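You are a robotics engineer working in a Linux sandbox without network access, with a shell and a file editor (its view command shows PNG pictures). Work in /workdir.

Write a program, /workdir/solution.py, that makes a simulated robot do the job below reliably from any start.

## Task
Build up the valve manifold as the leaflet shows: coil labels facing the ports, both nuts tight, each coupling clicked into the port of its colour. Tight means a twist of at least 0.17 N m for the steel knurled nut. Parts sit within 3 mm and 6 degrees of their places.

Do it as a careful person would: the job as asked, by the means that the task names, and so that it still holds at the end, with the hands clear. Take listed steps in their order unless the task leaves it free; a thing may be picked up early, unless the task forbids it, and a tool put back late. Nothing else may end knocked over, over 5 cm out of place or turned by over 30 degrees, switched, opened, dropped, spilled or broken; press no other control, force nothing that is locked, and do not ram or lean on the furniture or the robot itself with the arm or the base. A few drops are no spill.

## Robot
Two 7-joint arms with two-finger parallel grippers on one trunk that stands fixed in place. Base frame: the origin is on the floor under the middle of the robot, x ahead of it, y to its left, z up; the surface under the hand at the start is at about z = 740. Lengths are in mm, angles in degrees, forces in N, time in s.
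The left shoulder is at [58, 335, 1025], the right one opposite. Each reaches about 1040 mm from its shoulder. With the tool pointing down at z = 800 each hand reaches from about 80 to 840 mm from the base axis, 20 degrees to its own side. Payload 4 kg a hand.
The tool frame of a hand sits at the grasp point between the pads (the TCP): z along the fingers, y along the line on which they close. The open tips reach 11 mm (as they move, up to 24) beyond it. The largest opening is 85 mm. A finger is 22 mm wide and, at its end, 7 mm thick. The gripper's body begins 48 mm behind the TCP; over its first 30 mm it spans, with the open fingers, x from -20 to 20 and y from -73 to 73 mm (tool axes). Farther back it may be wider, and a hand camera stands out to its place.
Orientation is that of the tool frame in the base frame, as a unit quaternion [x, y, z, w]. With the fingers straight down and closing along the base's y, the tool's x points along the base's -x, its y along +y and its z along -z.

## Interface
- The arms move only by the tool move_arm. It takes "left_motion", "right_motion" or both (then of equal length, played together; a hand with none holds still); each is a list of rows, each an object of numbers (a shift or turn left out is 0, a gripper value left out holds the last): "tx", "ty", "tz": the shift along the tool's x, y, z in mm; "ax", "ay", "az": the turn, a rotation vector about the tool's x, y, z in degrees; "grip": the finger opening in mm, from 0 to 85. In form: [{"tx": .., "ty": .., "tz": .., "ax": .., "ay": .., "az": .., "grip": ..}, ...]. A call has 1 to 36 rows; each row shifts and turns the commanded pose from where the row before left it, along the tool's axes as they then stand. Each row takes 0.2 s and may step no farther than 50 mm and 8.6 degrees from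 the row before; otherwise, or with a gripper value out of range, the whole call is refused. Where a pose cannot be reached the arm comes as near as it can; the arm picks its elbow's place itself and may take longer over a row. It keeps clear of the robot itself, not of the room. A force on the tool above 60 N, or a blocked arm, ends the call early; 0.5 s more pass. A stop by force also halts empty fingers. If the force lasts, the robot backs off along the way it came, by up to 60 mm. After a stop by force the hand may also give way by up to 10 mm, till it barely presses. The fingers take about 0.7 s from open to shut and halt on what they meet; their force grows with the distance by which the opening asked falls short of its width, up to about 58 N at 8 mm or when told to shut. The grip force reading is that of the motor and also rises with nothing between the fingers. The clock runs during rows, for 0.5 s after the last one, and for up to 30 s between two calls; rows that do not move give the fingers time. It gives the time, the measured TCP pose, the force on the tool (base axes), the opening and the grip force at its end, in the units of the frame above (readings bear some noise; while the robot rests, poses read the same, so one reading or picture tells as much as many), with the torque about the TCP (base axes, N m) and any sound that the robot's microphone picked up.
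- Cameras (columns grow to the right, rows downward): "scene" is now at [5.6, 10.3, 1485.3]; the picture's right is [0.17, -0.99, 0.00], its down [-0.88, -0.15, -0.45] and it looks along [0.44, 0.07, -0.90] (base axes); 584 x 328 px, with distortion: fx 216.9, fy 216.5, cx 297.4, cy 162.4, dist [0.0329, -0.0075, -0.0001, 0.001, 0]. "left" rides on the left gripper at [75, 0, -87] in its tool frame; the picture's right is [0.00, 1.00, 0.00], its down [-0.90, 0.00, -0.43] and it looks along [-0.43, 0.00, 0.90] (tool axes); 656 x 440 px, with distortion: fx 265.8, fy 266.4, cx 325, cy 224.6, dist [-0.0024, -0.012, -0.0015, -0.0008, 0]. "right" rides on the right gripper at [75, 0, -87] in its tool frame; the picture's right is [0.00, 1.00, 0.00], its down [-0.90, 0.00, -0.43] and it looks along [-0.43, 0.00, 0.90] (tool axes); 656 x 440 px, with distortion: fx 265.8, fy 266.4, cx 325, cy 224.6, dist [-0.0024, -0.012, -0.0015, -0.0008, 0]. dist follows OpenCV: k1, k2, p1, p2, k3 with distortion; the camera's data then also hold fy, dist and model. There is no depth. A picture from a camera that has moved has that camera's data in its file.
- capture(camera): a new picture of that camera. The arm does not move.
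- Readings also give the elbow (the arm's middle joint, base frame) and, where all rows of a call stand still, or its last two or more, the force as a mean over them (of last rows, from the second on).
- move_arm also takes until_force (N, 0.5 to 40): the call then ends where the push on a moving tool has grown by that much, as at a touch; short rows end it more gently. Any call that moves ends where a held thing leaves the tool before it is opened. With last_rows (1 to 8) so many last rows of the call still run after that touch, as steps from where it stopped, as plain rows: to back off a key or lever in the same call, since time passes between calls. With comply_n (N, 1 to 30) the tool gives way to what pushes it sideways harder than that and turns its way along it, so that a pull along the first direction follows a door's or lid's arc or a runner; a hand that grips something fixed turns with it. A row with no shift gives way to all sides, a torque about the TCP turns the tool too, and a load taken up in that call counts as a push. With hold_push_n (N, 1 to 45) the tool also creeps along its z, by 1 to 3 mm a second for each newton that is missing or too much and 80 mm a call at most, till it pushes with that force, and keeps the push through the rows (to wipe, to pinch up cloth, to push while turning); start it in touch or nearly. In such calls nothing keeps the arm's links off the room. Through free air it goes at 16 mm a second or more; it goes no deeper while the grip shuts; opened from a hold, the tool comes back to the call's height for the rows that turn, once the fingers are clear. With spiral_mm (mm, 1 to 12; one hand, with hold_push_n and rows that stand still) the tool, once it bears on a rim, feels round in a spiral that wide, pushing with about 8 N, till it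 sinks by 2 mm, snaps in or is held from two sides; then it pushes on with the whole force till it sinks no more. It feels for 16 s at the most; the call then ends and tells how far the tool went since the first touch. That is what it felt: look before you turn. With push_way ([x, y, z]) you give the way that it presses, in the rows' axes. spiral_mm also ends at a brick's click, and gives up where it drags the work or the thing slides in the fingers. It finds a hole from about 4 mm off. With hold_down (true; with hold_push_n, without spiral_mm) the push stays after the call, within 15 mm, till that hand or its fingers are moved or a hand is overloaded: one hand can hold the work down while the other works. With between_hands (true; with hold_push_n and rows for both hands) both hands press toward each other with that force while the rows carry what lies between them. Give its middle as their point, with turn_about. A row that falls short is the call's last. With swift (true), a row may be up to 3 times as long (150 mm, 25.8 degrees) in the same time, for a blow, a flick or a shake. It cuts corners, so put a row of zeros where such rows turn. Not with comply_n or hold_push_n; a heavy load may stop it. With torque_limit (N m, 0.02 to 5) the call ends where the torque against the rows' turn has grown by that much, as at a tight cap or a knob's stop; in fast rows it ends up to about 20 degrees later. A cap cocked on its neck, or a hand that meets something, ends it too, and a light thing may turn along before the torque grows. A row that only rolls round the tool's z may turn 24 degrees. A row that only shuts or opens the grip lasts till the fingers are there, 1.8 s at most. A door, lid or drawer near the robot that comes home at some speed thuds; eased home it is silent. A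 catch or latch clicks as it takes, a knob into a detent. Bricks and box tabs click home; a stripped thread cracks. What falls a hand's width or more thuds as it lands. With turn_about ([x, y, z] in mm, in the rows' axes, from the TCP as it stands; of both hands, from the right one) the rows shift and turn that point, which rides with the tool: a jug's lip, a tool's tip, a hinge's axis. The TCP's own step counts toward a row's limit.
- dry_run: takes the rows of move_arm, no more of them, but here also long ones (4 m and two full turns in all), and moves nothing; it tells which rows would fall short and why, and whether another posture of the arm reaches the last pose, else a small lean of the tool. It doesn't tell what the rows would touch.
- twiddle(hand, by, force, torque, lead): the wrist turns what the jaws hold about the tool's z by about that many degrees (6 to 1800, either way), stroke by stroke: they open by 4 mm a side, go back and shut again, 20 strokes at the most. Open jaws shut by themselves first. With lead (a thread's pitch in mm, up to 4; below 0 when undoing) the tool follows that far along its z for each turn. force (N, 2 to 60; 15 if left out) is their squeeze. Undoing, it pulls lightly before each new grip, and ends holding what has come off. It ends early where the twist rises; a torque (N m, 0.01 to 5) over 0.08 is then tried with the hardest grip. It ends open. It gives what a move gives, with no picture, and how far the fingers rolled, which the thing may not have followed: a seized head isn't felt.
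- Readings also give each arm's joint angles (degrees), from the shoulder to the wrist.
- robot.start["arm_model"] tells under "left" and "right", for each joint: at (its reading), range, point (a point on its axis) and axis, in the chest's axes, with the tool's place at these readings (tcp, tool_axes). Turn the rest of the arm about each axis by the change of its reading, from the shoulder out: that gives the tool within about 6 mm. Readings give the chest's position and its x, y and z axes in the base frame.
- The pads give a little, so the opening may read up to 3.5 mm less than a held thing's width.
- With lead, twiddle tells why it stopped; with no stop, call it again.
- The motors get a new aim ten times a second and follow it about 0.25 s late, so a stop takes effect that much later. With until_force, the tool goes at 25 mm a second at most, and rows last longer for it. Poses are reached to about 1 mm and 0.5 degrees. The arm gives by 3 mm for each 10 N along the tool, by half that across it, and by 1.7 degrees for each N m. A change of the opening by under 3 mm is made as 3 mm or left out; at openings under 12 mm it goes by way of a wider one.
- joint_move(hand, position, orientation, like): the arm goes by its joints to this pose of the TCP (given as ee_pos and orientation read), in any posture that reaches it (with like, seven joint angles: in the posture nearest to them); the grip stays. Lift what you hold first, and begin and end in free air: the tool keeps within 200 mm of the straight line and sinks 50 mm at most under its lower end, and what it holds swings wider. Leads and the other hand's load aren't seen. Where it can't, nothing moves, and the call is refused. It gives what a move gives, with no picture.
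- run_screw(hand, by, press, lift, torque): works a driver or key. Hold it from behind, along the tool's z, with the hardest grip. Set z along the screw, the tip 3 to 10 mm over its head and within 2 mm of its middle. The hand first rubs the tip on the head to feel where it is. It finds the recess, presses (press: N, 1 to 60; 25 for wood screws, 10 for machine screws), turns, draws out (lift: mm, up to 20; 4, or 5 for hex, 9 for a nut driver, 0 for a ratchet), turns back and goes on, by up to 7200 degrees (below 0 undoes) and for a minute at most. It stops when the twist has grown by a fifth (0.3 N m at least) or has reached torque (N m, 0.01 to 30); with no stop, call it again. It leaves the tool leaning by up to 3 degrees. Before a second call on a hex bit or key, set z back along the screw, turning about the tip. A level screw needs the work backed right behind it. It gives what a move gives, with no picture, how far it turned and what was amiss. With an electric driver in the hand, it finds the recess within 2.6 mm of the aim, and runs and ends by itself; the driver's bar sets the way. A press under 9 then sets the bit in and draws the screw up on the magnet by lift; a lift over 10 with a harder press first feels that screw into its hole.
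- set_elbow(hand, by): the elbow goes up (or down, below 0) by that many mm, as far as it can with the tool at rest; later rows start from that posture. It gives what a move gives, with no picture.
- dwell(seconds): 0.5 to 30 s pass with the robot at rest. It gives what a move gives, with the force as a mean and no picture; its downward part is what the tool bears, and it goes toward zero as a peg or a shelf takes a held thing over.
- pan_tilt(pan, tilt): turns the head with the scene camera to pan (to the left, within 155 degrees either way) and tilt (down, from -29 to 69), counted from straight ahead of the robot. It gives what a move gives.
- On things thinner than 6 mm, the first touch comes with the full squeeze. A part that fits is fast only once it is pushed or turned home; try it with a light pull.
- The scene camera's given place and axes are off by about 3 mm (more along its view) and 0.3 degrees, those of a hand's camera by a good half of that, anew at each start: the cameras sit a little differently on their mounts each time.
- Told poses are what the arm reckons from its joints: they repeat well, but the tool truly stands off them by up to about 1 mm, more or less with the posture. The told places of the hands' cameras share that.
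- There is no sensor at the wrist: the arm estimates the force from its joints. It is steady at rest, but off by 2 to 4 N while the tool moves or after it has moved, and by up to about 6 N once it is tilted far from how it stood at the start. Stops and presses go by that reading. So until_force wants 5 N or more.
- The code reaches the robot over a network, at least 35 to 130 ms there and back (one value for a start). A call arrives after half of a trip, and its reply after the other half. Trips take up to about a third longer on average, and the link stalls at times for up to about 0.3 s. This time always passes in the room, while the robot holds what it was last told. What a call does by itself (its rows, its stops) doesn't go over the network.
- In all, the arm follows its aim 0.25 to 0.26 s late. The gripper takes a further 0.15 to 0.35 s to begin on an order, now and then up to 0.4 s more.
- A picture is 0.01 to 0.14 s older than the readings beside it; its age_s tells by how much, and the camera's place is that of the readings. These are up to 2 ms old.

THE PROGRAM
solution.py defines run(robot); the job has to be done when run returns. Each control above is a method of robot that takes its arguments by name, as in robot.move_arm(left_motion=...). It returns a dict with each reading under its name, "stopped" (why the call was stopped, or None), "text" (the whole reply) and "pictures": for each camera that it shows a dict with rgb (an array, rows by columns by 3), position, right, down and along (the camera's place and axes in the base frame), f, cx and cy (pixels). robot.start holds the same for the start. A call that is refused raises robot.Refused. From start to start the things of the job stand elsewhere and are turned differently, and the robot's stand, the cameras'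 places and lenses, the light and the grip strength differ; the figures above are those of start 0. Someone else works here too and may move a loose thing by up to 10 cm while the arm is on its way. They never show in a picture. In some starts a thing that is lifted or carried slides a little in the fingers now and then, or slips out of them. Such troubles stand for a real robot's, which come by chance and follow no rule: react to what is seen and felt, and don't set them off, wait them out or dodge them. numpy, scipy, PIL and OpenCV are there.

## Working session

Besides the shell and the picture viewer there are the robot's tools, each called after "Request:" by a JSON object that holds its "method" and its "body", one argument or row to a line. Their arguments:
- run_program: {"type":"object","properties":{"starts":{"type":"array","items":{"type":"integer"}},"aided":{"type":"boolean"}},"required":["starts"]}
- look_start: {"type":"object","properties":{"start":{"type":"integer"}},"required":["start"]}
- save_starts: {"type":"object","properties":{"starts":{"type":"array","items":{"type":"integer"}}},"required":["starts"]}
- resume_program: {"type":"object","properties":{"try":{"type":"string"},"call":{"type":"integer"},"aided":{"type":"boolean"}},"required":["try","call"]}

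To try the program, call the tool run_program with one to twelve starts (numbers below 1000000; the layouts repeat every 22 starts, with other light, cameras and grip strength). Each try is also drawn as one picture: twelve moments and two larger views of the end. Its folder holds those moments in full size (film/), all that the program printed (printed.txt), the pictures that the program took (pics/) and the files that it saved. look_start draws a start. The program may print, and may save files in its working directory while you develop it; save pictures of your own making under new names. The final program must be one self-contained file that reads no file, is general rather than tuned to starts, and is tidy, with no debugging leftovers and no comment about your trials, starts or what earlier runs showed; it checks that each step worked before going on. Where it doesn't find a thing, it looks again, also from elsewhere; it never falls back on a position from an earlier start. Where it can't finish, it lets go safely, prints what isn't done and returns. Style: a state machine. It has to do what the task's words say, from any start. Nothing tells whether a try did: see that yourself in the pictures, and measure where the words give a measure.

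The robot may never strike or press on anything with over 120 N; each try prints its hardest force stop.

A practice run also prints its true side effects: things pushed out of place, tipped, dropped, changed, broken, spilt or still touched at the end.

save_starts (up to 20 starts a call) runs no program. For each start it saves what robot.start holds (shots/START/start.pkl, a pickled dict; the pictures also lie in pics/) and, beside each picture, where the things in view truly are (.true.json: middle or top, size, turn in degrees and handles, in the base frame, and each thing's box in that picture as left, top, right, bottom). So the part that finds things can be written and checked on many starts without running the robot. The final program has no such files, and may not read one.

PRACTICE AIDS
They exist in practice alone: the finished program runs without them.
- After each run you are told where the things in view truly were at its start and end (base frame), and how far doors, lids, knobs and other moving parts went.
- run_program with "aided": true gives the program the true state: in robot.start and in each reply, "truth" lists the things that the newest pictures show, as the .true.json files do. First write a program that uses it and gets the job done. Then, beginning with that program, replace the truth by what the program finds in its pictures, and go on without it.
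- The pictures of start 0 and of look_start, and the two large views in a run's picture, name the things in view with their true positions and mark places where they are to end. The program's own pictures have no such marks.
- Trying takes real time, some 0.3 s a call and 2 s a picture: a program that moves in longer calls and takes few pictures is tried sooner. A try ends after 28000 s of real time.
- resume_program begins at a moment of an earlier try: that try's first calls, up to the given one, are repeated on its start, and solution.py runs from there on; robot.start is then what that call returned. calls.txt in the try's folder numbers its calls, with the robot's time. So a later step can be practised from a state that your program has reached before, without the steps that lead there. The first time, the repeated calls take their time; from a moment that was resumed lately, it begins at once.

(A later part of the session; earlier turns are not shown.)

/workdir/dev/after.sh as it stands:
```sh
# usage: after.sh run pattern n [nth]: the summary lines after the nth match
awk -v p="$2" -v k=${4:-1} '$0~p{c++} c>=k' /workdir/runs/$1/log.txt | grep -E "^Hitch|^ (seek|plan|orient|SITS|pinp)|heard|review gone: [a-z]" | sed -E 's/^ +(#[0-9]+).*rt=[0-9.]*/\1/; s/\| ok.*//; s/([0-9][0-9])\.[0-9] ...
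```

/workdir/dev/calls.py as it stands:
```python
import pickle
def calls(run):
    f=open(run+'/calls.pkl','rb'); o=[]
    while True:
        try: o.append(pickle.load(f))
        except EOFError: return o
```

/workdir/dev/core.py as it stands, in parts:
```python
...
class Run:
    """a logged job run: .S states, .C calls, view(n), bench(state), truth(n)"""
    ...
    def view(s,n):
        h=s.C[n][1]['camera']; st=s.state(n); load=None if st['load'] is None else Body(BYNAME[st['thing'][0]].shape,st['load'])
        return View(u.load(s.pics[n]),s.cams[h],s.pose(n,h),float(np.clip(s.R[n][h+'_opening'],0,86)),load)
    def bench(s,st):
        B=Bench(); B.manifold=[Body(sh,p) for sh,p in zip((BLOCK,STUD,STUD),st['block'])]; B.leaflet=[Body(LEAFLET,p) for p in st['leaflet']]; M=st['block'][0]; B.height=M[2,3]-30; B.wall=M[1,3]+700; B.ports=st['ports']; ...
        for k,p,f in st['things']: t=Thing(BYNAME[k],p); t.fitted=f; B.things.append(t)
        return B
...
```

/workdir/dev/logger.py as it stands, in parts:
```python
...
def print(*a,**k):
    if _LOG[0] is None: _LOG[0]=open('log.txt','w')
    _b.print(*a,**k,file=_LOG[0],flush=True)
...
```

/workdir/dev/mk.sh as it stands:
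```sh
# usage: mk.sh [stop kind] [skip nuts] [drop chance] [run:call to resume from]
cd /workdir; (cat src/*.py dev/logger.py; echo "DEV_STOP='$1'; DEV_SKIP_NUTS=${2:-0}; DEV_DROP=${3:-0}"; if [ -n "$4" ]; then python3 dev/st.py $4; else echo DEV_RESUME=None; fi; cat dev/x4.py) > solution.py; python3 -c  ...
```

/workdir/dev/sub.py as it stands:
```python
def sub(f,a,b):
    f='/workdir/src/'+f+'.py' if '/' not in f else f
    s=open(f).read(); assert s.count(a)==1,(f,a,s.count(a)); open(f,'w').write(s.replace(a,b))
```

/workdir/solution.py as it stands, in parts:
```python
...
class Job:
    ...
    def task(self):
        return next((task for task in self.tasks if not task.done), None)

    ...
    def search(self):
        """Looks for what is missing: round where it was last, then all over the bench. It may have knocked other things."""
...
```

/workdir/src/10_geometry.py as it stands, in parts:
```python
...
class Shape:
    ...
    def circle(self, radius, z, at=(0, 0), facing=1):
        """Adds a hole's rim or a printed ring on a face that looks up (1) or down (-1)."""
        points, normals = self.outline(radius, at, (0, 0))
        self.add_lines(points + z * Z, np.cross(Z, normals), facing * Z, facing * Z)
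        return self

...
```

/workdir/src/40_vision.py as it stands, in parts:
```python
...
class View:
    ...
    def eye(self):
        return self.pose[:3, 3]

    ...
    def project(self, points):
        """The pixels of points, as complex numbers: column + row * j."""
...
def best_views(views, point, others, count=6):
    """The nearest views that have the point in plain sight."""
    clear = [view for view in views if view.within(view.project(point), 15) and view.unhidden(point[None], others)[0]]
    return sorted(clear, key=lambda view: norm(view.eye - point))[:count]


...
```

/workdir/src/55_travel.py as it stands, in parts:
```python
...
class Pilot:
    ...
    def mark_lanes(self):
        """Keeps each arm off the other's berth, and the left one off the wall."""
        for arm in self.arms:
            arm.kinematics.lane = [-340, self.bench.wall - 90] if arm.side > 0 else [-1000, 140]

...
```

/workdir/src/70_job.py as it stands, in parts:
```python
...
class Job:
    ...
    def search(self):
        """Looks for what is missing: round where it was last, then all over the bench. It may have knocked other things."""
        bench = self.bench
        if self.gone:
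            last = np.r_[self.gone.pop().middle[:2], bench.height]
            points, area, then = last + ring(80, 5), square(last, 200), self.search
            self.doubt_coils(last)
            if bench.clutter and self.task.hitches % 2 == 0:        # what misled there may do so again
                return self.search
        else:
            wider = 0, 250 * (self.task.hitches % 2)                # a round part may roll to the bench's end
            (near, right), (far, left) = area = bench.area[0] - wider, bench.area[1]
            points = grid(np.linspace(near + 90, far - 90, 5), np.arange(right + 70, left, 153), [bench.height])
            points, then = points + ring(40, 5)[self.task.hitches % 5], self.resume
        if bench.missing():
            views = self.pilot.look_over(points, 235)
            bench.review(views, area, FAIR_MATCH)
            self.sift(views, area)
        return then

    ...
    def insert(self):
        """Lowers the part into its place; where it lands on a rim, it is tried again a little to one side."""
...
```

```bash
cd /workdir; cat dev/st.py; cat dev/x4.py | head -90; sed -n 680,690p runs/023_start133/log.txt | cut -c1-140
```

```text
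from core import *
run,n=sys.argv[1].split(':'); st=[s for s in states('runs/'+run) if s['n']==int(n)][-1]
def L(x): return {k:L(v) for k,v in x.items()} if isinstance(x,dict) else [L(v) for v in x] if isinstance(x,(list,tuple)) else x.tolist() if isinstance(x,(np.ndarray,np.generic)) else x
print('DEV_RESUME=',L(st))

def _wrap(cls,name,after):
    f=getattr(cls,name)
    def g(s,*a,**k):
        before=[x.pose.copy() for x in a if isinstance(x,Body)]; t=_time.process_time()
        r=f(s,*a,**k); after(s,r,a,before,_time.process_time()-t); return r
    g.__name__=name; setattr(cls,name,g)
def _f(v): return str(np.round(v,1).tolist()).replace(' ','')
def _t(t): return f'{t.kind.name}{_f(t.middle)}/{angle(t.pose[:3,2],Z):.0f}:{t.match:.2f}'
_wrap(Bench,'seek',lambda s,r,a,b,t:print(' seek',len(a[0]),f'{t:.0f}s','missing',[k.name for k in s.missing()],'doubts',*map(_t,r[:3]),'| last',*map(_t,s.things[-2:])))
_wrap(Bench,'review',lambda s,r,a,b,t:print(' review gone:',*map(_t,r),'| ok:',*[f'{x.kind.name[:4]}:{x.match:.2f}' for x in s.things if not x.fitted and norm(x.middle[:2]-np.mean(a[1],0))<150]))
_wrap(Bench,'pinpoint',lambda s,r,a,b,t:print(' pinpoint',_t(a[0]),'moved',_f(a[0].middle-apply(b[0],a[0].shape.middle))))
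_wrap(Bench,'orient',lambda s,r,a,b,t:print(' orient',len(a[1]),_t(a[0]),f'ev {a[0].evidence:.2f}','FLIP'*int(a[0].pose[:3,2]@b[0][:3,2]<0)))
_wrap(Bench,'as_seen',lambda s,r,a,b,t:print(' as_seen',_f(r[:3,3]),_f(r[:3,3]-a[0][:3,3])))
_wrap(Job,'sits',lambda s,r,a,b,t:print(' SITS',r[0],len(a[1]),a[0].kind.name,f'{r[1].match:.2f}',_f((inverse(a[0].place)@r[1].pose)[:3,3]),_f(rotvec(inverse(a[0].place)@r[1].pose))))
_wrap(Planner,'next_transfer',lambda s,T,a,b,t:print(' plan',f'{t:.0f}s',T and f"{_t(T.thing)} home={T.home} {'SKEW'*T.pick.grasp.skewed} {T.pick.arm.name} w{T.pick.grasp.width:.0f} lean {angle(T.pick.tool[:3,2],-Z):.0f}/{angle(T.put.tool[:3,2],-Z):.0f} cost {T.pick.cost:.1f},{T.put.cost:.1f} to {_f(T.put.tool[:3,3])}"))
_wrap(Arm,'lower',lambda s,r,a,b,t:print(f' lower short {r:.1f} lat',_f((s.pose-a[0])[:2,3])))
_REAL={'n':0}
def _states():
    import inspect
    for name,f in list(vars(Job).items()):
        if inspect.isfunction(f) and len(inspect.signature(f).parameters)==1 and name not in('run','holds_part','resume','look_about','back_off','list_tasks','next_task'):
            def mk(f,name):
                def g(s):
                    sl=s.task and s.slot
                    print('==',name,s.task.verb if s.task else '',sl.kind.name if sl else '')
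                    _pickle.dump(dict(n=_REAL['r'].n,state=name,things=[(t.kind.name,t.pose,t.fitted) for t in s.bench.things],block=[b.pose for b in s.bench.manifold],leaflet=[b.pose for b in s.bench.leaflet],cams={a.name:a.camera.pose for a in s.arms},load=s.load and s.load.pose,
                        thing=s.transfer and (s.transfer.thing.kind.name,s.transfer.thing.pose),home=s.transfer and s.transfer.home,arm=s.transfer and s.transfer.pick.arm.name,slot=sl and sl.place,ports=s.bench.ports,done=[t.done for t in s.tasks],proud=[t.proud for t in s.slots],aims={a.name:a.aim for a in s.arms}),_REAL['f']); _REAL['f'].flush()
                    if sl and sl.kind.name==DEV_STOP and name=='choose': return None
                    if DEV_SKIP_NUTS and name in('run_down','tighten'): return s.next_task
                    if DEV_DROP and name=='carry' and _REAL['rng'].random()<DEV_DROP and s.task.hitches<2: _REAL['drop']=_REAL['rng'].random()
                    try: return f(s)
                    finally: _REAL['drop']=None
                return g
            setattr(Job,name,mk(f,name))
    glide=Arm.glide
    def dglide(s,poses,**k):
        j=_REAL['job']
        if _REAL.get('drop') is None or s is not j.transfer.pick.arm: return glide(s,poses,**k)
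        glide(s,poses[:1+int(_REAL['drop']*len(poses))],**k); s.grip(s.opening+12); s.grip(0); raise Hitch('DEV DROP '+j.transfer.thing.kind.name+_f(s.pose[:3,3]))
    Arm.glide=dglide
_states()
def _restore(job,st):
    B=job.bench; K={k.name:k for k in KINDS}; M=np.array(st['block'][0])
    B.manifold=[Body(sh,np.array(p)) for sh,p in zip((BLOCK,STUD,STUD),st['block'])]; B.leaflet=[Body(LEAFLET,np.array(p)) for p in st['leaflet']]; B.height=M[2,3]-30; B.wall=M[1,3]+700; B.ports=st['ports']; B.area=M[:2,3]+(-380,-520),M[:2,3]+(260,540)
    for k,p,f in st['things']: t=Thing(K[k],np.array(p)); t.fitted=f; B.things.append(t)
    for a in job.arms: a.camera.pose=np.array(st['cams'][a.name]); a.aim=np.array(st['aims'][a.name])
    job.pilot.mark_lanes(); job.list_tasks()
    for t,d in zip(job.tasks,st['done']): t.done=d
    for sl,p in zip(job.slots,st['proud']): sl.proud=p; sl.thing=next((t for t in B.things if t.fitted and t.kind is sl.kind and norm((t.pose-sl.seat)[:2,3])<8),None)
def run(robot):
    r=_REAL['r']=Logged(robot); _REAL['f']=open('states.pkl','wb'); job=_REAL['job']=Job(r); _REAL['rng']=np.random.default_rng()
    if DEV_RESUME: _restore(job,DEV_RESUME)
    try: job.run()
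    except Exception:
        import traceback; print(traceback.format_exc()); _b.print(traceback.format_exc()[-400:])
    _b.print('tasks left',sum(not t.done for t in job.tasks),'hitches',sum(t.hitches for t in job.tasks))
 lower short 6.4 lat [-0.3,0.3]
   #430 t=833.6  l {1} p=[613.9,-9.5,852.5] yaw=-224.9 tilt=14.9 F=[2.0,0.8,1.2] T=[0.12,-0.03,0.0] o=23.7 g=51.1 j=[36,46,12,75,-18,46,27] 
   #431 t=834.9  l {1} p=[613.4,-9.9,852.3] yaw=-225.4 tilt=14.8 F=[1.6,-0.2,-0.1] T=[-0.02,0.18,-0.15] o=36.4 g=0.2 j=[36,46,12,75,-18,46,2
   #432 t=836.7  l {6} p=[614.1,-10.0,913.1] yaw=-225.4 tilt=14.9 F=[1.5,-0.6,-1.2] T=[-0.04,0.2,-0.04] o=36.4 g=0.1 j=[36,43,13,71,-16,54,2
== verify fit nut
   #433 capture left pic153
 as_seen [617.9,-12.7,825.5] [1.2,-0.1,0.9]
 SITS True 1 nut 0.73 [-0.1,0.3,0.2] [-0.1,-0.2,-0.0]
== run_down run down nut
== choose fit nut
 plan 0s None
```

```bash
cd /workdir; bash dev/mk.sh "blue coupling" 1 0 023_start133:434 || bash dev/mk.sh "blue coupling" 1 0 023_start133:433; grep -n "^43[2-5]" runs/023_start133/calls.txt | cut -c1-80; grep -o "DEV_RESUME= {'n': [0-9]*, 'state': '[a-z_]*'" solution.py; bash dev/after.sh 023_start133 "does not sit" 4; grep -n -B22 "nut does not sit" runs/023_start133/log.txt | sed -E 's/ T=\[[^]]*\]//; s/ j=\[[^]]*\]//' | grep -v capture | cut -c1-150
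```

```text
432:432 836.7 s move_arm
433:433 836.9 s capture
434:434 842.8 s move_arm
435:435 842.9 s capture
Hitch: the nut does not sit in its place
 seek 5 2s missing ['nut'] doubts | clamp bar[616,-110,812]/0:0.86
 seek 35 9s missing ['nut'] doubts nut[654,-76,751]/90:0.37 | clamp bar[616,-110,812]/0:0.86
 seek 4 1s missing ['nut'] doubts nut[649,-111,751]/90:0.32 nut[656,-86,751]/90:0.32 | clamp bar[616,-110,812]/0:0.86
508-   #292 t=596.8  r {5} p=[618.1,-12.0,865.5] yaw=-180.2 tilt=0.3 F=[0.6,0.7,1.2] o=23.9 g=51.2 rt=1.8
509-   #293 t=597.8  r {2} p=[618.2,-11.7,860.1] yaw=-180.2 tilt=0.3 F=[0.9,0.9,1.6] o=23.9 g=50.6 rt=1.1
510-   #294 t=600.5  r {10,until_force: 12.0} p=[617.2,-11.9,852.5] yaw=-179.7 tilt=0.3 F=[0.4,-0.6,0.9] o=23.9 g=51.3 rt=2.9 stopped in row 10 (right
511- lower short 9.2 lat [-0.6,0.1]
512-   #295 t=601.3  r {1} p=[617.5,-11.8,853.3] yaw=-179.7 tilt=0.4 F=[0.7,0.0,0.6] o=23.9 g=50.4 rt=0.9
513-   #296 t=602.6  r {1} p=[618.6,-12.3,852.9] yaw=-179.7 tilt=0.3 F=[0.6,1.3,1.5] o=36.4 g=0.0 rt=1.2
514-   #297 t=604.4  r {6} p=[618.0,-12.2,913.5] yaw=-179.7 tilt=0.5 F=[0.8,0.6,-0.4] o=36.4 g=0.1 rt=1.4
515-== verify fit nut
517- as_seen [617.5,-11.6,824.6] [0.8,1.0,-0.1]
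518- SITS False 1 nut 0.19 [0.1,0.1,-0.6] [-0.0,0.1,0.0]
519-== examine fit nut
520-   #299 t=608.2  r {11} p=[639.5,47.8,896.0] yaw=-224.6 tilt=14.8 F=[0.3,1.2,1.2] o=84.8 g=0.1 rt=2.7
522-   #301 t=609.9  r {5} p=[601.0,85.9,896.8] yaw=-224.9 tilt=14.9 F=[1.6,0.5,-0.6] o=84.8 g=0.0 rt=0.9
524-   #303 t=612.0  r {7} p=[508.2,-10.0,900.4] yaw=-225.2 tilt=0.2 F=[1.1,2.5,-0.6] o=84.8 g=0.1 rt=1.2
526-   #305 t=613.8  r {5} p=[547.4,-48.5,900.0] yaw=-225.2 tilt=0.0 F=[0.0,1.7,0.5] o=84.8 g=0.0 rt=0.9
528- as_seen [617.4,-12.2,824.9] [0.7,0.4,0.2]
529- SITS False 4 nut 0.11 [0.7,0.1,-7.1] [-0.0,0.1,-0.0]
530:Hitch: the nut does not sit in its placeTraceback (most recent call last):
  File "/workdir/dev/st.py", line 2, in <module>
    run,n=sys.argv[1].split(':'); st=[s for s in states('runs/'+run) if s['n']==int(n)][-1]
                                     ~~~~~~~~~~~~~~~~~~~~~~~~~~~~~~~~~~~~~~~~~~~~~~~~~~^^^^
IndexError: list index out of range
```

```bash
cd /workdir; sed -n 104,144p src/30_parts.py; cat > dev/t_short.py <<'E'
import re,glob,sys,collections
D=collections.defaultdict(list)
for f in sorted(sum([glob.glob(f'runs/{r}_*/log.txt') for r in sys.argv[1:]],[])):
    st=None; seq=[]
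    for l in open(f):
        if l.startswith('=='):
            w=l.split()
            if w[1]=='insert': seq=[]; kind=w[-1]; D[kind].append(seq); seq.append(f.split('/')[1][1:3]+'_'+f.split('/')[1][9:])
            st=w[1]+w[2] if len(w)>2 else ''
        if st=='insertfit' and l.startswith(' lower'): seq.append(round(float(l.split()[2])-8,1))
        if st=='verifyfit' and l.startswith(' SITS False'): seq.append('BAD')
for k,v in D.items():
    one=[s[1] for s in v if len(s)==2]
    print(k,len(v),sorted(collections.Counter(round(x*2)/2 for x in one).items()))
    print('   ',[s for s in v if len(s)!=2])
E
python3 dev/t_short.py 019 020 021 022 023
```

```text
HOLDER_POCKETS = grid((-48, 0, 48), (-22, 22), (5,))

HOLDER = Kind("parts holder", Shape(3.0).post(6, (0, HOLDER_HEIGHT), half=(66, 34), bevel=0.3), "slate", 1, (0, 180))
PLUNGER = Kind("plunger", plunger_shape(), "steel", 3, ROUND, tumbles=(UPRIGHT, 90 * Y),
               widths=((Y, 10), (Z, 36)), grip_heights=(20,), grip_span=(3, 35), finger_floor=16, lead_in=14,
               plainness=0.6, marks=(("black", grid([0], (-1.5, 0, 1.5), [1])),))
TUBE = Kind("core tube", tube_shape(), "brass", 3, ROUND, tumbles=(UPRIGHT, 94.6 * Y, 180 * Y),
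            widths=((Y, 14.7),), grip_heights=(31, 35), grip_span=(6, 49), finger_floor=23, lead_in=27)
COIL = Kind("coil", coil_shape(), "black", 3, (0,), tumbles=(UPRIGHT, -49 * X, 90 * X, 90 * Y, -90 * Y, -131 * X, 180 * Y),
            widths=((X, 32), (Z, 36)), grip_heights=(18, 26, 32), grip_span=(0, 36), finger_floor=22, lead_in=45,
            looseness=(0, 0, 28), skews=(8, 15, 22), marks=(("brass", grid((-6, 0, 6), (25, 28), [18])),))
BAR = Kind("clamp bar", bar_shape(), "red", 1, (0, 180),
           widths=((Y, 26),), grip_heights=(6, 10, 14), grip_span=(0, 12), finger_floor=2, lead_in=22,
           grip_offsets=(0, -20, 20, -40, 40), skews=(6, 9, 12))
NUT = Kind("nut", nut_shape(), "steel", 2, ROUND, tumbles=(UPRIGHT, 90 * Y, 180 * Y),
           widths=((Y, 23.2),), grip_heights=(10, 13, 15, 7, 4), grip_span=(5.5, 17), finger_floor=2.5, lead_in=4,
           drop_in=2)
COUPLINGS = [Kind(f"{colour} coupling", coupling_shape(), colour, 1, ROUND, tumbles=(90 * Y,),
                  widths=((Y, 16), (Z, 45)), grip_heights=(20, 24), grip_span=(12, 33), finger_floor=13, lead_in=3.5,
                  drop_in=2.8, looseness=(12, 12, 0)) for colour in PORT_COLOURS]
KINDS = (HOLDER, BAR, COIL, TUBE, *COUPLINGS, NUT, PLUNGER)         # the plainest to see first


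class Thing(Body):
    def __init__(self, kind, pose):
        super().__init__(kind.shape, pose)
        self.kind = kind
        self.match = 0.0            # how well it agreed with the pictures
        self.fitted = False
        self.sure = kind is BAR or (kind is not NUT and pose[2, 2] > 0.9)
        self.evidence = float(self.sure)        # for its lying this way round rather than end for end

    def end_for_end(self):
        axis = self.pose[:3, 1] if self.kind is COIL or abs(self.pose[2, 2]) > 0.9 else Z
        return Thing(self.kind, shift(*self.middle) @ turn(180 * axis) @ shift(*-self.middle) @ self.pose)

    def play(self, sideways, upward, spin):
        """Its freedom while it rests on something."""
        return Play([self], shift(*self.middle), (sideways, sideways, upward, 0, 0, spin * (self.kind.period(self.pose) > 20)))


plunger 129 [(-2.5, 2), (-2.0, 4), (-1.5, 6), (-1.0, 10), (-0.5, 42), (0.0, 39), (0.5, 13), (1.0, 2), (4.5, 1), (5.0, 1)]
    [['19_103', 7.2, 8.2, 0.4], ['20_116', -0.4, 'BAD'], ['20_118', 22.9, 23.0, 23.0, 23.0, 22.8, 22.9, 22.8, 22.7, 22.7, 13.7, 15.1, 21.4, 20.8, 14.5, 14.5, 21.0, 21.3], ['21_203', 5.6, 8.3, -0.9], ['21_205', 7.0, -0.2], ['22_218', 9.6, 0.4], ['22_221', 5.7, 8.4, -0.7], ['22_221', 5.7, 6.9, -0.4], ['23_215', 7.2, 8.7, -0.3]]
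tube 119 [(-2.0, 2), (-1.5, 5), (-1.0, 12), (-0.5, 23), (0.0, 40), (0.5, 26), (1.0, 5), (1.5, 1), (2.0, 2), (3.0, 2), (4.0, 1)]
    []
coil 117 [(-1.5, 1), (-1.0, 9), (-0.5, 39), (0.0, 37), (0.5, 23), (1.0, 2), (1.5, 1), (2.0, 2), (3.5, 2), (5.5, 1)]
    []
nut 72 [(-3.0, 1), (-2.0, 1), (-1.5, 9), (-1.0, 25), (-0.5, 21), (0.0, 8), (0.5, 2), (1.5, 2), (2.0, 1)]
    [['19_102', 2.7, 3.8, -0.4], ['23_133', 1.2, 'BAD']]
coupling 103 [(-7.5, 1), (-3.0, 3), (-2.5, 11), (-2.0, 21), (-1.5, 19), (-1.0, 11), (-0.5, 15), (0.0, 10), (0.5, 6), (1.5, 1), (2.5, 2)]
    [['21_200', 5.7, 5.9, 5.8, 5.7, 5.4, 5.7, 5.9, 5.7, 5.2, 5.2, 1.5, 'BAD'], ['21_208', 4.5, 0.7], ['22_214']]
bar 36 [(-0.5, 3), (0.0, 14), (0.5, 12), (1.0, 4), (1.5, 2), (2.5, 1)]
    []
```

```bash
cd /workdir; cat > /tmp/q.py <<'E'
import sys; sys.path.insert(0,'/workdir/dev')
from core import *
R=Run('023_start133')
for n in range(278,298):
    T=[t for t in R.C[n][2].get('truth') or [] if 'nut' in t['name']]
    print(n,R.C[n][0],np.round(R.R[n]['right_ee_pos'],1),R.R[n]['right_opening'],[(t['centre'],t['tilt']) for t in T])
E
python3 /tmp/q.py; sed -n 484,508p runs/023_start133/log.txt | grep -v "#" | cut -c1-140;  grep -E "^ lower short (9\.[2-9]|10\.0)" -B14 runs/0{19,20,21,22,23}*/log.txt | grep "insert fit nut"
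```

```text
278 move_arm [ 680.  -383.   806.2] 85.3 [([755.0, 29.0, 748.0], 0), ([646.0, -455.0, 748.0], 0)]
279 capture [ 680.  -383.   806.2] 85.3 [([755.0, 29.0, 748.0], 0), ([646.0, -455.0, 748.0], 0)]
280 move_arm [ 640.9 -345.4  806.6] 85.3 [([755.0, 29.0, 748.0], 0), ([646.0, -455.0, 748.0], 0)]
281 capture [ 640.9 -345.4  806.6] 85.3 [([755.0, 29.0, 748.0], 0), ([646.0, -455.0, 748.0], 0)]
282 move_arm [ 645.8 -454.7  826.5] 43.2 [([755.0, 29.0, 748.0], 0), ([646.0, -455.0, 748.0], 0)]
283 capture [ 645.8 -454.7  826.5] 43.2 [([755.0, 29.0, 748.0], 0), ([646.0, -455.0, 748.0], 0)]
284 move_arm [ 645.9 -454.2  791.6] 43.2 [([755.0, 29.0, 748.0], 0), ([646.0, -455.0, 748.0], 0)]
285 capture [ 645.9 -454.2  791.6] 43.2 [([755.0, 29.0, 748.0], 0), ([646.0, -455.0, 748.0], 0)]
286 move_arm [ 646.2 -454.4  766.7] 43.2 [([755.0, 29.0, 748.0], 0), ([646.0, -455.0, 748.0], 0)]
287 capture [ 646.2 -454.4  766.7] 43.2 [([755.0, 29.0, 748.0], 0), ([646.0, -455.0, 748.0], 0)]
288 move_arm [ 646.2 -454.4  766.7] 23.9 [([755.0, 29.0, 748.0], 0), ([646.0, -455.0, 749.0], 0)]
289 move_arm [ 645.9 -454.6  827.1] 23.9 [([755.0, 29.0, 748.0], 0), ([646.0, -455.0, 809.0], 0)]
290 move_arm [618.3 -12.1 910.5] 23.9 [([755.0, 29.0, 748.0], 0), ([618.0, -12.0, 892.0], 0)]
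291 capture [618.3 -12.1 910.5] 23.9 [([755.0, 29.0, 748.0], 0), ([618.0, -12.0, 892.0], 0)]
292 move_arm [618.1 -12.  865.5] 23.9 [([755.0, 29.0, 748.0], 0), ([618.0, -12.0, 847.0], 0)]
293 move_arm [618.2 -11.7 860.1] 23.9 [([755.0, 29.0, 748.0], 0), ([618.0, -12.0, 842.0], 0)]
294 move_arm [617.2 -11.9 852.5] 23.9 [([755.0, 29.0, 748.0], 0), ([617.0, -12.0, 834.0], 0)]
295 move_arm [617.5 -11.8 853.3] 23.9 [([755.0, 29.0, 748.0], 0), ([618.0, -12.0, 835.0], 0)]
296 move_arm [618.6 -12.3 852.9] 36.4 [([755.0, 29.0, 748.0], 0), ([391.0, -136.0, 755.0], 78)]
297 move_arm [618.  -12.2 913.5] 36.4 [([755.0, 29.0, 748.0], 0), ([342.0, -668.0, 752.0], 90)]
== choose fit nut
 plan 13s nut[646.4,-455.1,749.1]/0:0.79 home=True  right w23 lean 0/0 cost 0.1,0.8 to [616.7,-12.5,850.9]
== approach fit nut
 review gone: | ok: nut:0.76
 pinpoint nut[645.6,-454.7,749.0]/0:0.76 moved [-0.1,-0.0,-0.1]
 lower short -0.2 lat [0.3,0.5]
 pinpoint nut[645.9,-454.4,748.8]/0:0.75 moved [0.3,0.3,-0.2]
 lower short 0.1 lat [0.3,0.0]
 pinpoint nut[645.7,-454.4,748.4]/0:0.77 moved [-0.3,-0.0,-0.4]
== grasp fit nut
== carry fit nut
 review gone: | ok: gree:0.69 nut:0.71
 as_seen [617.5,-12.0,824.6] [0.7,0.6,-0.1]
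== insert fit nut
runs/021_start202/log.txt-== insert fit nut
runs/021_start206/log.txt-== insert fit nut
runs/022_start221/log.txt-== insert fit nut
runs/023_start133/log.txt-== insert fit nut
```

```bash
cd /workdir; cat > /tmp/e.py <<'E'
import sys; sys.path.insert(0,'/workdir/dev')
from sub import sub
sub('30_parts','''           drop_in=2)''','''           drop_in=0.8)''')
sub('70_job','if short < thing.kind.drop_in:','if short < thing.kind.drop_in + min(1, self.task.hitches):')
E
python3 /tmp/e.py; sed -n 1,45p src/30_parts.py;  bash dev/mk.sh "blue coupling" 1 0 023_start133:433; grep -o "DEV_RESUME= {'n': [0-9]*, 'state': '[a-z_]*'" solution.py
```

```text
# ---------------------------------------------------------------- the things on the bench
# A part's frame has its origin in the middle of its foot and z up, as the part is fitted.
# The manifold's frame has its origin on top of the block, in the middle seat, and x from the ports to the seats.

FOOT_HEIGHT, HOLDER_HEIGHT, BLOCK_HEIGHT = 4.0, 18.0, 30.0
STATIONS = (54.0, 0.0, -54.0)       # y of the seats and ports
PORT_X = -44.0
STUDS = (98.0, -98.0)
THREAD_PITCH = 1.0
PORT_COLOURS = ("green", "red", "blue")
ROUND = tuple(range(0, 360, 15))
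UPRIGHT = 0 * Y


@dataclass(eq=False)
class Kind:
    name: str
    shape: Shape
    colour: str
    count: int
    spins: tuple                    # turns about z that leave it the same
    tumbles: tuple = (UPRIGHT,)     # rotation vectors of the ways it can rest, from the usual one to the most awkward
    widths: tuple = ()              # (axis, width) across which it can be gripped
    grip_heights: tuple = ()        # where it is gripped, the best place first
    grip_span: tuple = ()           # the heights between which the pads can bear on it
    grip_offsets: tuple = (0,)      # along x
    skews: tuple = ()               # sideways leans of the hand with which it can still be fetched from afar
    finger_floor: float = 0.0       # the fingers stay above this height of the upright part
    lead_in: float = 0.0            # how far above its place it first meets the assembly
    drop_in: float = 5.5            # how far above its place it can be let go
    looseness: tuple = (0, 0, 0)    # how far it can turn about x, y and z while it stands there
    plainness: float = 1.0          # how well its outline shows; polished steel mirrors the bench
    marks: tuple = ()               # (colour, points) that tell which way round it is

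    @cached_property
    def rests(self):
        """Its poses at rest on the plane z = 0, over the origin."""
        poses = [turn(tumble) @ shift(z=-self.shape.middle[2]) for tumble in self.tumbles]
        return [shift(z=-apply(pose, self.shape.skin)[:, 2].min()) @ pose for pose in poses]

    def rank(self, pose):
        """Which of the ways to rest a pose is."""
        return np.argmin([min(norm((rest @ turn(spin * Z) - pose)[2, :3]) for spin in self.spins) for rest in self.rests])

    def period(self, pose):
DEV_RESUME= {'n': 433, 'state': 'search'
```

Request:
{"method": "resume_program", "body": {
  "try": "023_start133",
  "call": 433,
  "aided": true
}}

```text
start 133: the program ran to its end; ended at 2172 s after 927 calls; force stops 0; side effects: none; picture: runs/024_start133/film.png
truly, at the start (base frame, mm): valve plunger middle [739.0, 188.0, 758.0], turned -39.0 degrees; brass core tube middle [678.0, 122.0, 765.0], turned 19.0 degrees; black solenoid coil middle [681.0, -342.0, 758.0], turned 12.0 degrees; valve plunger middle [627.0, 180.0, 758.0], turned 164.0 degrees; brass core tube middle [439.0, -85.0, 765.0], turned -50.0 degrees; black solenoid coil middle [754.0, -127.0, 758.0], turned 137.0 degrees; valve plunger middle [456.0, -140.0, 758.0], turned -70.0 degrees; brass core tube middle [500.0, -138.0, 765.0], turned 81.0 degrees; black solenoid coil middle [583.0, -298.0, 758.0], turned 32.0 degrees; red clamp bar middle [672.0, -18.0, 746.0], turned 82.0 degrees; blue outlet coupling middle [373.0, 105.0, 748.0], turned -112.0 degrees; red outlet coupling middle [454.0, -212.0, 748.0], turned 5.0 degrees; green outlet coupling middle [531.0, -16.0, 748.0], turned -115.0 degrees; steel knurled nut middle [755.0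, 29.0, 748.0], turned 171.0 degrees; steel knurled nut middle [646.0, -455.0, 748.0], turned 73.0 degrees; valve parts holder middle [555.0, 145.0, 749.0], turned -90.0 degrees
truly, at the end (base frame, mm): black solenoid coil middle [624.0, -56.0, 788.0], turned -90.0 degrees; black solenoid coil middle [624.0, -165.0, 788.0], turned -90.0 degrees; black solenoid coil middle [623.0, -110.0, 788.0], turned -90.0 degrees; red clamp bar middle [617.0, -111.0, 812.0], turned 90.0 degrees; blue outlet coupling middle [373.0, 105.0, 748.0], turned -112.0 degrees; red outlet coupling middle [454.0, -212.0, 748.0], turned 5.0 degrees; green outlet coupling middle [531.0, -16.0, 748.0], turned -115.0 degrees; steel knurled nut middle [617.0, -12.0, 832.0], turned -177.0 degrees; steel knurled nut middle [349.0, -916.0, 752.0], turned 96.0 degrees; valve parts holder middle [555.0, 145.0, 749.0], turned -90.0 degrees
tasks left 11 hitches 11
```

```bash
cd /workdir; grep -E "^ seek|^Hitch|^ plan" runs/024_start133/log.txt | sed 's/| last.*//' | cut -c1-200 | head -14; grep -E " r \{" runs/024_start133/log.txt | grep -oE "p=\[[^]]*\]" | awk -F'[][,]' '$3<-780' | sort -u | head -8
```

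```text
 plan 0s None
Hitch: no nut is found within reach
 seek 45 15s missing ['nut'] doubts 
 plan 0s None
Hitch: no nut is found within reach
 seek 35 10s missing ['nut'] doubts 
 plan 0s None
Hitch: no nut is found within reach
 seek 45 15s missing ['nut'] doubts 
 plan 0s None
Hitch: no nut is found within reach
 seek 35 11s missing ['nut'] doubts nut[652.0,-63.8,751.8]/90:0.30 
 seek 4 1s missing ['nut'] doubts nut[648.3,-55.7,751.8]/90:0.38 
 plan 0s None
p=[293.0,-847.3,879.4]
p=[293.2,-801.0,880.4]
p=[338.5,-862.4,880.1]
p=[339.8,-786.1,879.7]
p=[367.4,-824.4,879.6]
p=[410.8,-800.4,880.7]
p=[410.9,-847.5,880.1]
p=[456.0,-861.7,879.9]
```

```bash
cd /workdir; cat > /tmp/q.py <<'E'
import sys; sys.path.insert(0,'/workdir/dev')
from core import *
R=Run('024_start133'); print(len(R.C),len(R.caps),len(R.pics),R.S[0]['n'],[c[0] for c in R.C[:3]])
E
python3 /tmp/q.py; ls runs/024_start133/pics | head -8; ls runs/024_start133/pics | wc -l
```

```text
928 421 421 0 ['start', 'move_arm', 'capture']
1001_right.json
1001_right.png
1003_right.json
1003_right.png
1005_right.json
1005_right.png
1007_right.json
1007_right.png
844
```

```bash
cd /workdir; cat > /tmp/q.py <<'E'
import sys; sys.path.insert(0,'/workdir/dev')
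from core import *
R=Run('024_start133'); caps=[c for c in R.caps if c>433][:45]; V=[R.view(c) for c in caps]; p=np.array([349,-916,752.])
B=R.bench(R.S[0]); near=best_views(V,p,(),4); print(B.area,[v.eye.round() for v in near])
ims=[]
for v in near[:2]:
    im=v.rgb[...,::-1].copy(); c=v.project(p); cv2.circle(im,(int(c.real),int(c.imag)),30,(0,0,255),1); ims.append(im)
cv2.imwrite('view/a.png',np.hstack(ims))
E
python3 /tmp/q.py
```

```text
(array([ 236.69, -630.54]), array([876.69, 429.46])) []Traceback (most recent call last):
  File "/tmp/q.py", line 8, in <module>
    cv2.imwrite('view/a.png',np.hstack(ims))
                             ~~~~~~~~~^^^^^
    return _nx.concatenate(arrs, 1, dtype=dtype, casting=casting)
           ~~~~~~~~~~~~~~~^^^^^^^^^^^^^^^^^^^^^^^^^^^^^^^^^^^^^^^
ValueError: need at least one array to concatenate
```

```bash
cd /workdir; sed -i 's/wider = 0, 250 \*/wider = 0, 320 */' src/70_job.py; sed -i 's/\[-1000, 140\]/[-1080, 140]/' src/55_travel.py; bash dev/mk.sh "green coupling" 1 0 023_start133:433
```

```text
(no output)
```

Request:
{"method": "resume_program", "body": {
  "try": "023_start133",
  "call": 433,
  "aided": true
}}

```text
start 133: the program ran to its end; ended at 1039 s after 133 calls; force stops 0; side effects: none; picture: runs/025_start133/film.png
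truly, at the start (base frame, mm): valve plunger middle [739.0, 188.0, 758.0], turned -39.0 degrees; brass core tube middle [678.0, 122.0, 765.0], turned 19.0 degrees; black solenoid coil middle [681.0, -342.0, 758.0], turned 12.0 degrees; valve plunger middle [627.0, 180.0, 758.0], turned 164.0 degrees; brass core tube middle [439.0, -85.0, 765.0], turned -50.0 degrees; black solenoid coil middle [754.0, -127.0, 758.0], turned 137.0 degrees; valve plunger middle [456.0, -140.0, 758.0], turned -70.0 degrees; brass core tube middle [500.0, -138.0, 765.0], turned 81.0 degrees; black solenoid coil middle [583.0, -298.0, 758.0], turned 32.0 degrees; red clamp bar middle [672.0, -18.0, 746.0], turned 82.0 degrees; blue outlet coupling middle [373.0, 105.0, 748.0], turned -112.0 degrees; red outlet coupling middle [454.0, -212.0, 748.0], turned 5.0 degrees; green outlet coupling middle [531.0, -16.0, 748.0], turned -115.0 degrees; steel knurled nut middle [755.0, 29.0, 748.0], turned 171.0 degrees; steel knurled nut middle [646.0, -455.0, 748.0], turned 73.0 degrees; valve parts holder middle [555.0, 145.0, 749.0], turned -90.0 degrees
truly, at the end (base frame, mm): brass core tube middle [617.0, -164.0, 790.0], turned -11.0 degrees; black solenoid coil middle [624.0, -56.0, 788.0], turned -90.0 degrees; black solenoid coil middle [624.0, -165.0, 788.0], turned -90.0 degrees; black solenoid coil middle [623.0, -110.0, 788.0], turned -90.0 degrees; red clamp bar middle [617.0, -111.0, 812.0], turned 90.0 degrees; blue outlet coupling middle [373.0, 105.0, 748.0], turned -112.0 degrees; red outlet coupling middle [454.0, -212.0, 748.0], turned 5.0 degrees; green outlet coupling middle [531.0, -16.0, 748.0], turned -115.0 degrees; steel knurled nut middle [617.0, -12.0, 832.0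], turned -177.0 degrees; steel knurled nut middle [617.0, -208.0, 832.0], turned 119.0 degrees; valve parts holder middle [555.0, 145.0, 749.0], turned -90.0 degrees; manifold leaflet middle [921.0, -12.0, 873.0], turned -98.0 degrees
tasks left 7 hitches 1
```

```bash
cd /workdir; cat src/*.py > solution.py; python3 - <<'E'
import ast,re,collections
s=open('solution.py').read(); t=ast.parse(s)
words=collections.Counter(re.findall(r'[A-Za-z_]\w*',re.sub(r'""".*?"""|#[^\n]*','',s,flags=re.S)))
names=set()
for n in ast.walk(t):
    if isinstance(n,(ast.FunctionDef,ast.ClassDef)): names.add(n.name)
    if isinstance(n,ast.Name) and isinstance(n.ctx,ast.Store): names.add(n.id)
    if isinstance(n,ast.Attribute) and isinstance(n.ctx,ast.Store): names.add(n.attr)
    if isinstance(n,ast.alias): names.add((n.asname or n.name))
    if isinstance(n,ast.FunctionDef):
        used={m.id for m in ast.walk(n) if isinstance(m,ast.Name) and isinstance(m.ctx,ast.Load)}
        for a in [x.arg for x in n.args.args]+[m.id for m in ast.walk(n) if isinstance(m,ast.Name) and isinstance(m.ctx,ast.Store)]:
            if a not in used and a not in('self','_'): print('unused local',n.name,a)
print([n for n in names if words[n]<2]); print(max(map(len,s.splitlines())), len(s.splitlines()))
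print([l for l in s.splitlines() if re.search(r'truth|open\(|debug|TODO|start \d|trial|DEV',l)])
E
cat src/00_head.py; sed -n 60,260p src/50_arm.py
```

```text
[]
135 2023
[]
"""Builds up the valve manifold: plungers, core tubes, coils, clamp bar, nuts, couplings."""
import re
from contextlib import suppress
from copy import copy
from dataclasses import dataclass, replace
from functools import cached_property, lru_cache
from itertools import permutations, product

import cv2
import numpy as np
from numpy.linalg import norm
from scipy.spatial import ConvexHull
from scipy.spatial.transform import Rotation

            link[:3, 3] = point - link[:3, :3] @ point
            frame = frame @ link
        tool = frame @ self.tool
        rates = np.vstack([np.radians(np.cross(axes, tool[:3, 3] - points)).T, np.transpose(axes)])
        return tool, rates, np.array([points[3], points[5], tool[:3, 3]])

    def stray(self, places):
        """How far elbow, wrist and tool lie outside the arm's lane. The elbow, which is hard to foresee,
        keeps further in, and off the neck."""
        stray = np.maximum(self.lane[0] - places[..., 1], places[..., 1] - self.lane[1])
        stray[..., 0] = np.maximum(stray[..., 0] + 30, 200 - norm(places[..., 0, :2], axis=-1))
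        return stray

    def follow(self, joints, poses):
        """The joints after these poses, each reached with the least joint motion; None if the arm would bind."""
        tool, rates, places = self.forward(joints)
        leeway = np.maximum(0, self.stray(places) + 3)
        low, high = np.minimum(self.limits[:, 0] + 4, joints - 1), np.maximum(self.limits[:, 1] - 4, joints + 1)
        for pose in poses:
            before = joints
            for _ in range(3):
                error = np.r_[pose[:3, 3] - tool[:3, 3], rotvec(pose @ inverse(tool))]
                if norm(error) < 0.5:
                    break
                joints = joints + rates.T @ np.linalg.solve(rates @ rates.T + 1e-4 * np.eye(6), error)
                tool, rates, places = self.forward(joints)
            if (joints < low).any() or (joints > high).any() or np.abs(joints - before).max() > 14:
                return None
            if places[0, 2] < self.shoulder[2] or (self.stray(places) > leeway).any():
                return None
        return joints

    def strain(self, joints):
        """How awkward postures are: near a joint's end, stretched, with a straight wrist or a swung elbow."""
        spare = np.minimum(joints - self.limits[:, 0], self.limits[:, 1] - joints)
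        return ((np.maximum(0, (22, 20, 22, 12, 22, 14, 20) - spare) ** 2).sum(-1) / 40
                + (np.maximum(0, (12, 32, 32) - joints[..., 1::2]) ** 2).sum(-1) / 70 + (joints[..., 2] / 75) ** 2)

    def wrist(self, pose):
        """Where the wrist is, from the shoulder."""
        return pose[:3, 3] - self.hand * pose[:3, 2] - self.shoulder

    def raised(self, joints, pose, height):
        """The joints after going straight up from a pose; None if the arm would bind."""
        return self.follow(joints, straight(pose, shift(z=height) @ pose, 20))

    def posture(self, pose):
        """The strain and the joints of the easiest posture with the elbow up; the strain is inf out of reach."""
        wrist = self.wrist(pose)
        span, out = norm(wrist), unit(wrist)
        if not 260 < span < self.upper + self.fore - 5:
            return np.inf, None
        along = (self.upper ** 2 + span ** 2 - self.fore ** 2) / (2 * span)
        up = unit(Z - out * out[2])
        bulge = up * np.cos(self.SWIVELS) + np.cross(out, up) * np.sin(self.SWIVELS)
        elbow = along * out + np.sqrt(self.upper ** 2 - along ** 2) * bulge
        hinge = np.cross(bulge, out)
        upper, fore = (np.stack([np.cross(hinge, z), hinge, z], -1) for z in (unit(elbow), unit(wrist - elbow)))
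        hand = fore.transpose(0, 2, 1) @ pose[:3, :3] @ self.upright[:3, :3].T
        joints = np.c_[twist_bend_twist(upper), [angle(elbow[0], wrist - elbow[0])] * len(elbow), twist_bend_twist(hand)]
        joints = wrap(joints * self.signs)
        stray = self.stray(np.stack(np.broadcast_arrays(self.shoulder + elbow, self.shoulder + wrist, pose[:3, 3]), 1))
        strain = self.strain(joints) + (np.maximum(0, stray + 28) ** 2).sum(1) / 60
        return strain.min(), joints[strain.argmin()]


def twist_bend_twist(frames):
    return np.degrees([np.arctan2(frames[:, 1, 2], frames[:, 0, 2]), np.arccos(np.clip(frames[:, 2, 2], -1, 1)),
                       np.arctan2(frames[:, 2, 1], -frames[:, 2, 0])]).T


class Link:
    """The robot, and its newest readings."""

    def __init__(self, robot):
        self.robot, self.readings = robot, dict(robot.start)

    def call(self, control, **arguments):
        try:
            reply = getattr(self.robot, control)(**arguments)
        except self.robot.Refused as refusal:
            raise Refusal(f"{control} was refused: {refusal}") from None
        self.readings.update(reply)
        return reply


class Arm:
    def __init__(self, link, name):
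        self.link, self.name = link, name
        chest = shift(*link.readings["chest position"])
        chest[:3, :3] = np.transpose(link.readings["chest axes"])
        self.kinematics = Kinematics(link.readings["arm_model"][name], chest)
        self.side = np.sign(self.kinematics.shoulder[1])
        self.camera = Body(None, MOUNT)        # in the tool's frame
        self.aim = self.pose                   # where the rows given so far have sent the tool

    def reading(self, what):
        return np.array(self.link.readings[f"{self.name}_{what}"], float)

    @property
    def pose(self):
        pose = shift(*self.reading("ee_pos"))
        pose[:3, :3] = Rotation.from_quat(self.reading("orientation")).as_matrix()
        return pose

    @property
    def joints(self):
        return self.reading("joint angles")

    @property
    def opening(self):
        return float(np.clip(self.reading("opening"), 0, OPEN + 1))

    def play(self, rows, **options):
        return self.link.call("move_arm", **{f"{self.name}_motion": rows}, **options)

    def follow(self, poses, grip=None, **options):
        """Sends the tool through the poses; returns why it was stopped, or None."""
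        rows = []
        for pose in poses:
            step, self.aim = inverse(self.aim) @ pose, pose
            rows.append(dict(zip(ROW_KEYS, np.r_[step[:3, 3], rotvec(step)].round(4).tolist())))
        if grip is not None:
            rows[0]["grip"] = float(grip)
        for first in range(0, len(rows), MOST_ROWS):
            stopped = self.play(rows[first:first + MOST_ROWS], **options)["stopped"]
            if stopped:
                self.aim = self.pose
                return stopped
        return None

    def glide(self, poses, **options):
        """Moves through free air and comes to rest. The joints stick a little, so a small miss is only half believed."""
        stopped = self.follow(poses + poses[-1:], **options)
        if stopped:
            raise Hitch(f"the {self.name} hand was stopped: {stopped}")
        miss = inverse(self.aim) @ self.pose
        miss = np.r_[miss[:3, 3], rotvec(miss)]
        self.aim = self.aim @ twist(miss * (0.5 if norm(miss) < 2 else 1))

    def move(self, goal, step=25.0, **options):
        self.glide(straight(self.aim, goal, step), **options)

    def lift(self, height):
        self.move(shift(z=height) @ self.aim, step=12)

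    def lower(self, goal, step):
        """Goes over the goal and down to it, or till the hand touches something; returns how far short it stays."""
        above = shift(z=self.aim[2, 3] - goal[2, 3]) @ goal
        stopped = self.follow(straight(self.aim, above, step) + straight(above, goal, step), until_force=TOUCH)
        if stopped and "as much as was asked" not in stopped:
            raise Hitch(f"the {self.name} hand was stopped: {stopped}")
        return self.pose[2, 3] - goal[2, 3]

    def push(self, most):
        """Pushes along the tool in small steps, up to that force, and eases off; tells whether something snapped in.

        The arm yields sideways under the load, so each step also sets the tool back on its line."""
        line, idle = self.pose, self.reading("contact_force")
        for _ in range(24):
            miss = inverse(self.pose) @ line
            stopped = self.follow([self.aim @ twist((miss[0, 3], miss[1, 3], 2.5, *rotvec(miss)))])
            snapped = "snap" in self.link.readings["text"]
            if snapped or stopped or norm(self.reading("contact_force") - idle) > most:
                break
        eased = line @ shift(z=(inverse(line) @ self.pose)[2, 3])
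        self.follow(straight(self.aim, eased, 25) + [eased] * 2)
        return snapped

    def twiddle(self, degrees, torque):
        """Turns a nut down; returns how far the fingers rolled, and whether its twist rose to the torque."""
        text = self.link.call("twiddle", hand=self.name, by=float(degrees), torque=torque, lead=THREAD_PITCH)["text"]
        self.aim = self.pose
        rolled = re.search(r"fingers rolled: (-?[\d.]+)", text)
        return float(rolled[1]) if rolled else 0.0, "rose to the torque" in text

    def swing(self, goal, joints):
        """Goes by the joints, into the given posture; in two legs where one of them has to turn very far."""
        if np.abs(joints - self.joints).max() > 175:
            halfway = (joints + self.joints) / 2
            self.swing(self.kinematics.forward(halfway)[0], halfway)
        reply = self.link.call("joint_move", hand=self.name, position=goal[:3, 3].tolist(), like=joints.tolist(),
                               orientation=Rotation.from_matrix(goal[:3, :3]).as_quat().tolist())
        self.aim = self.pose
        if reply["stopped"]:
            raise Hitch(f"the {self.name} hand was stopped: {reply['stopped']}")

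    def grip(self, opening):
        self.play([{"grip": float(np.clip(opening, 0, OPEN))}])

    def look(self, load=None):
        picture = self.link.call("capture", camera=self.name)["pictures"][self.name]
        return View(picture, self.camera, self.pose, self.opening, load)
```

```bash
cd /workdir; rm -rf src_bak_026; cp -r src src_bak_026; cp solution.py solution_clean_026.py
```

```text
(no output)
```

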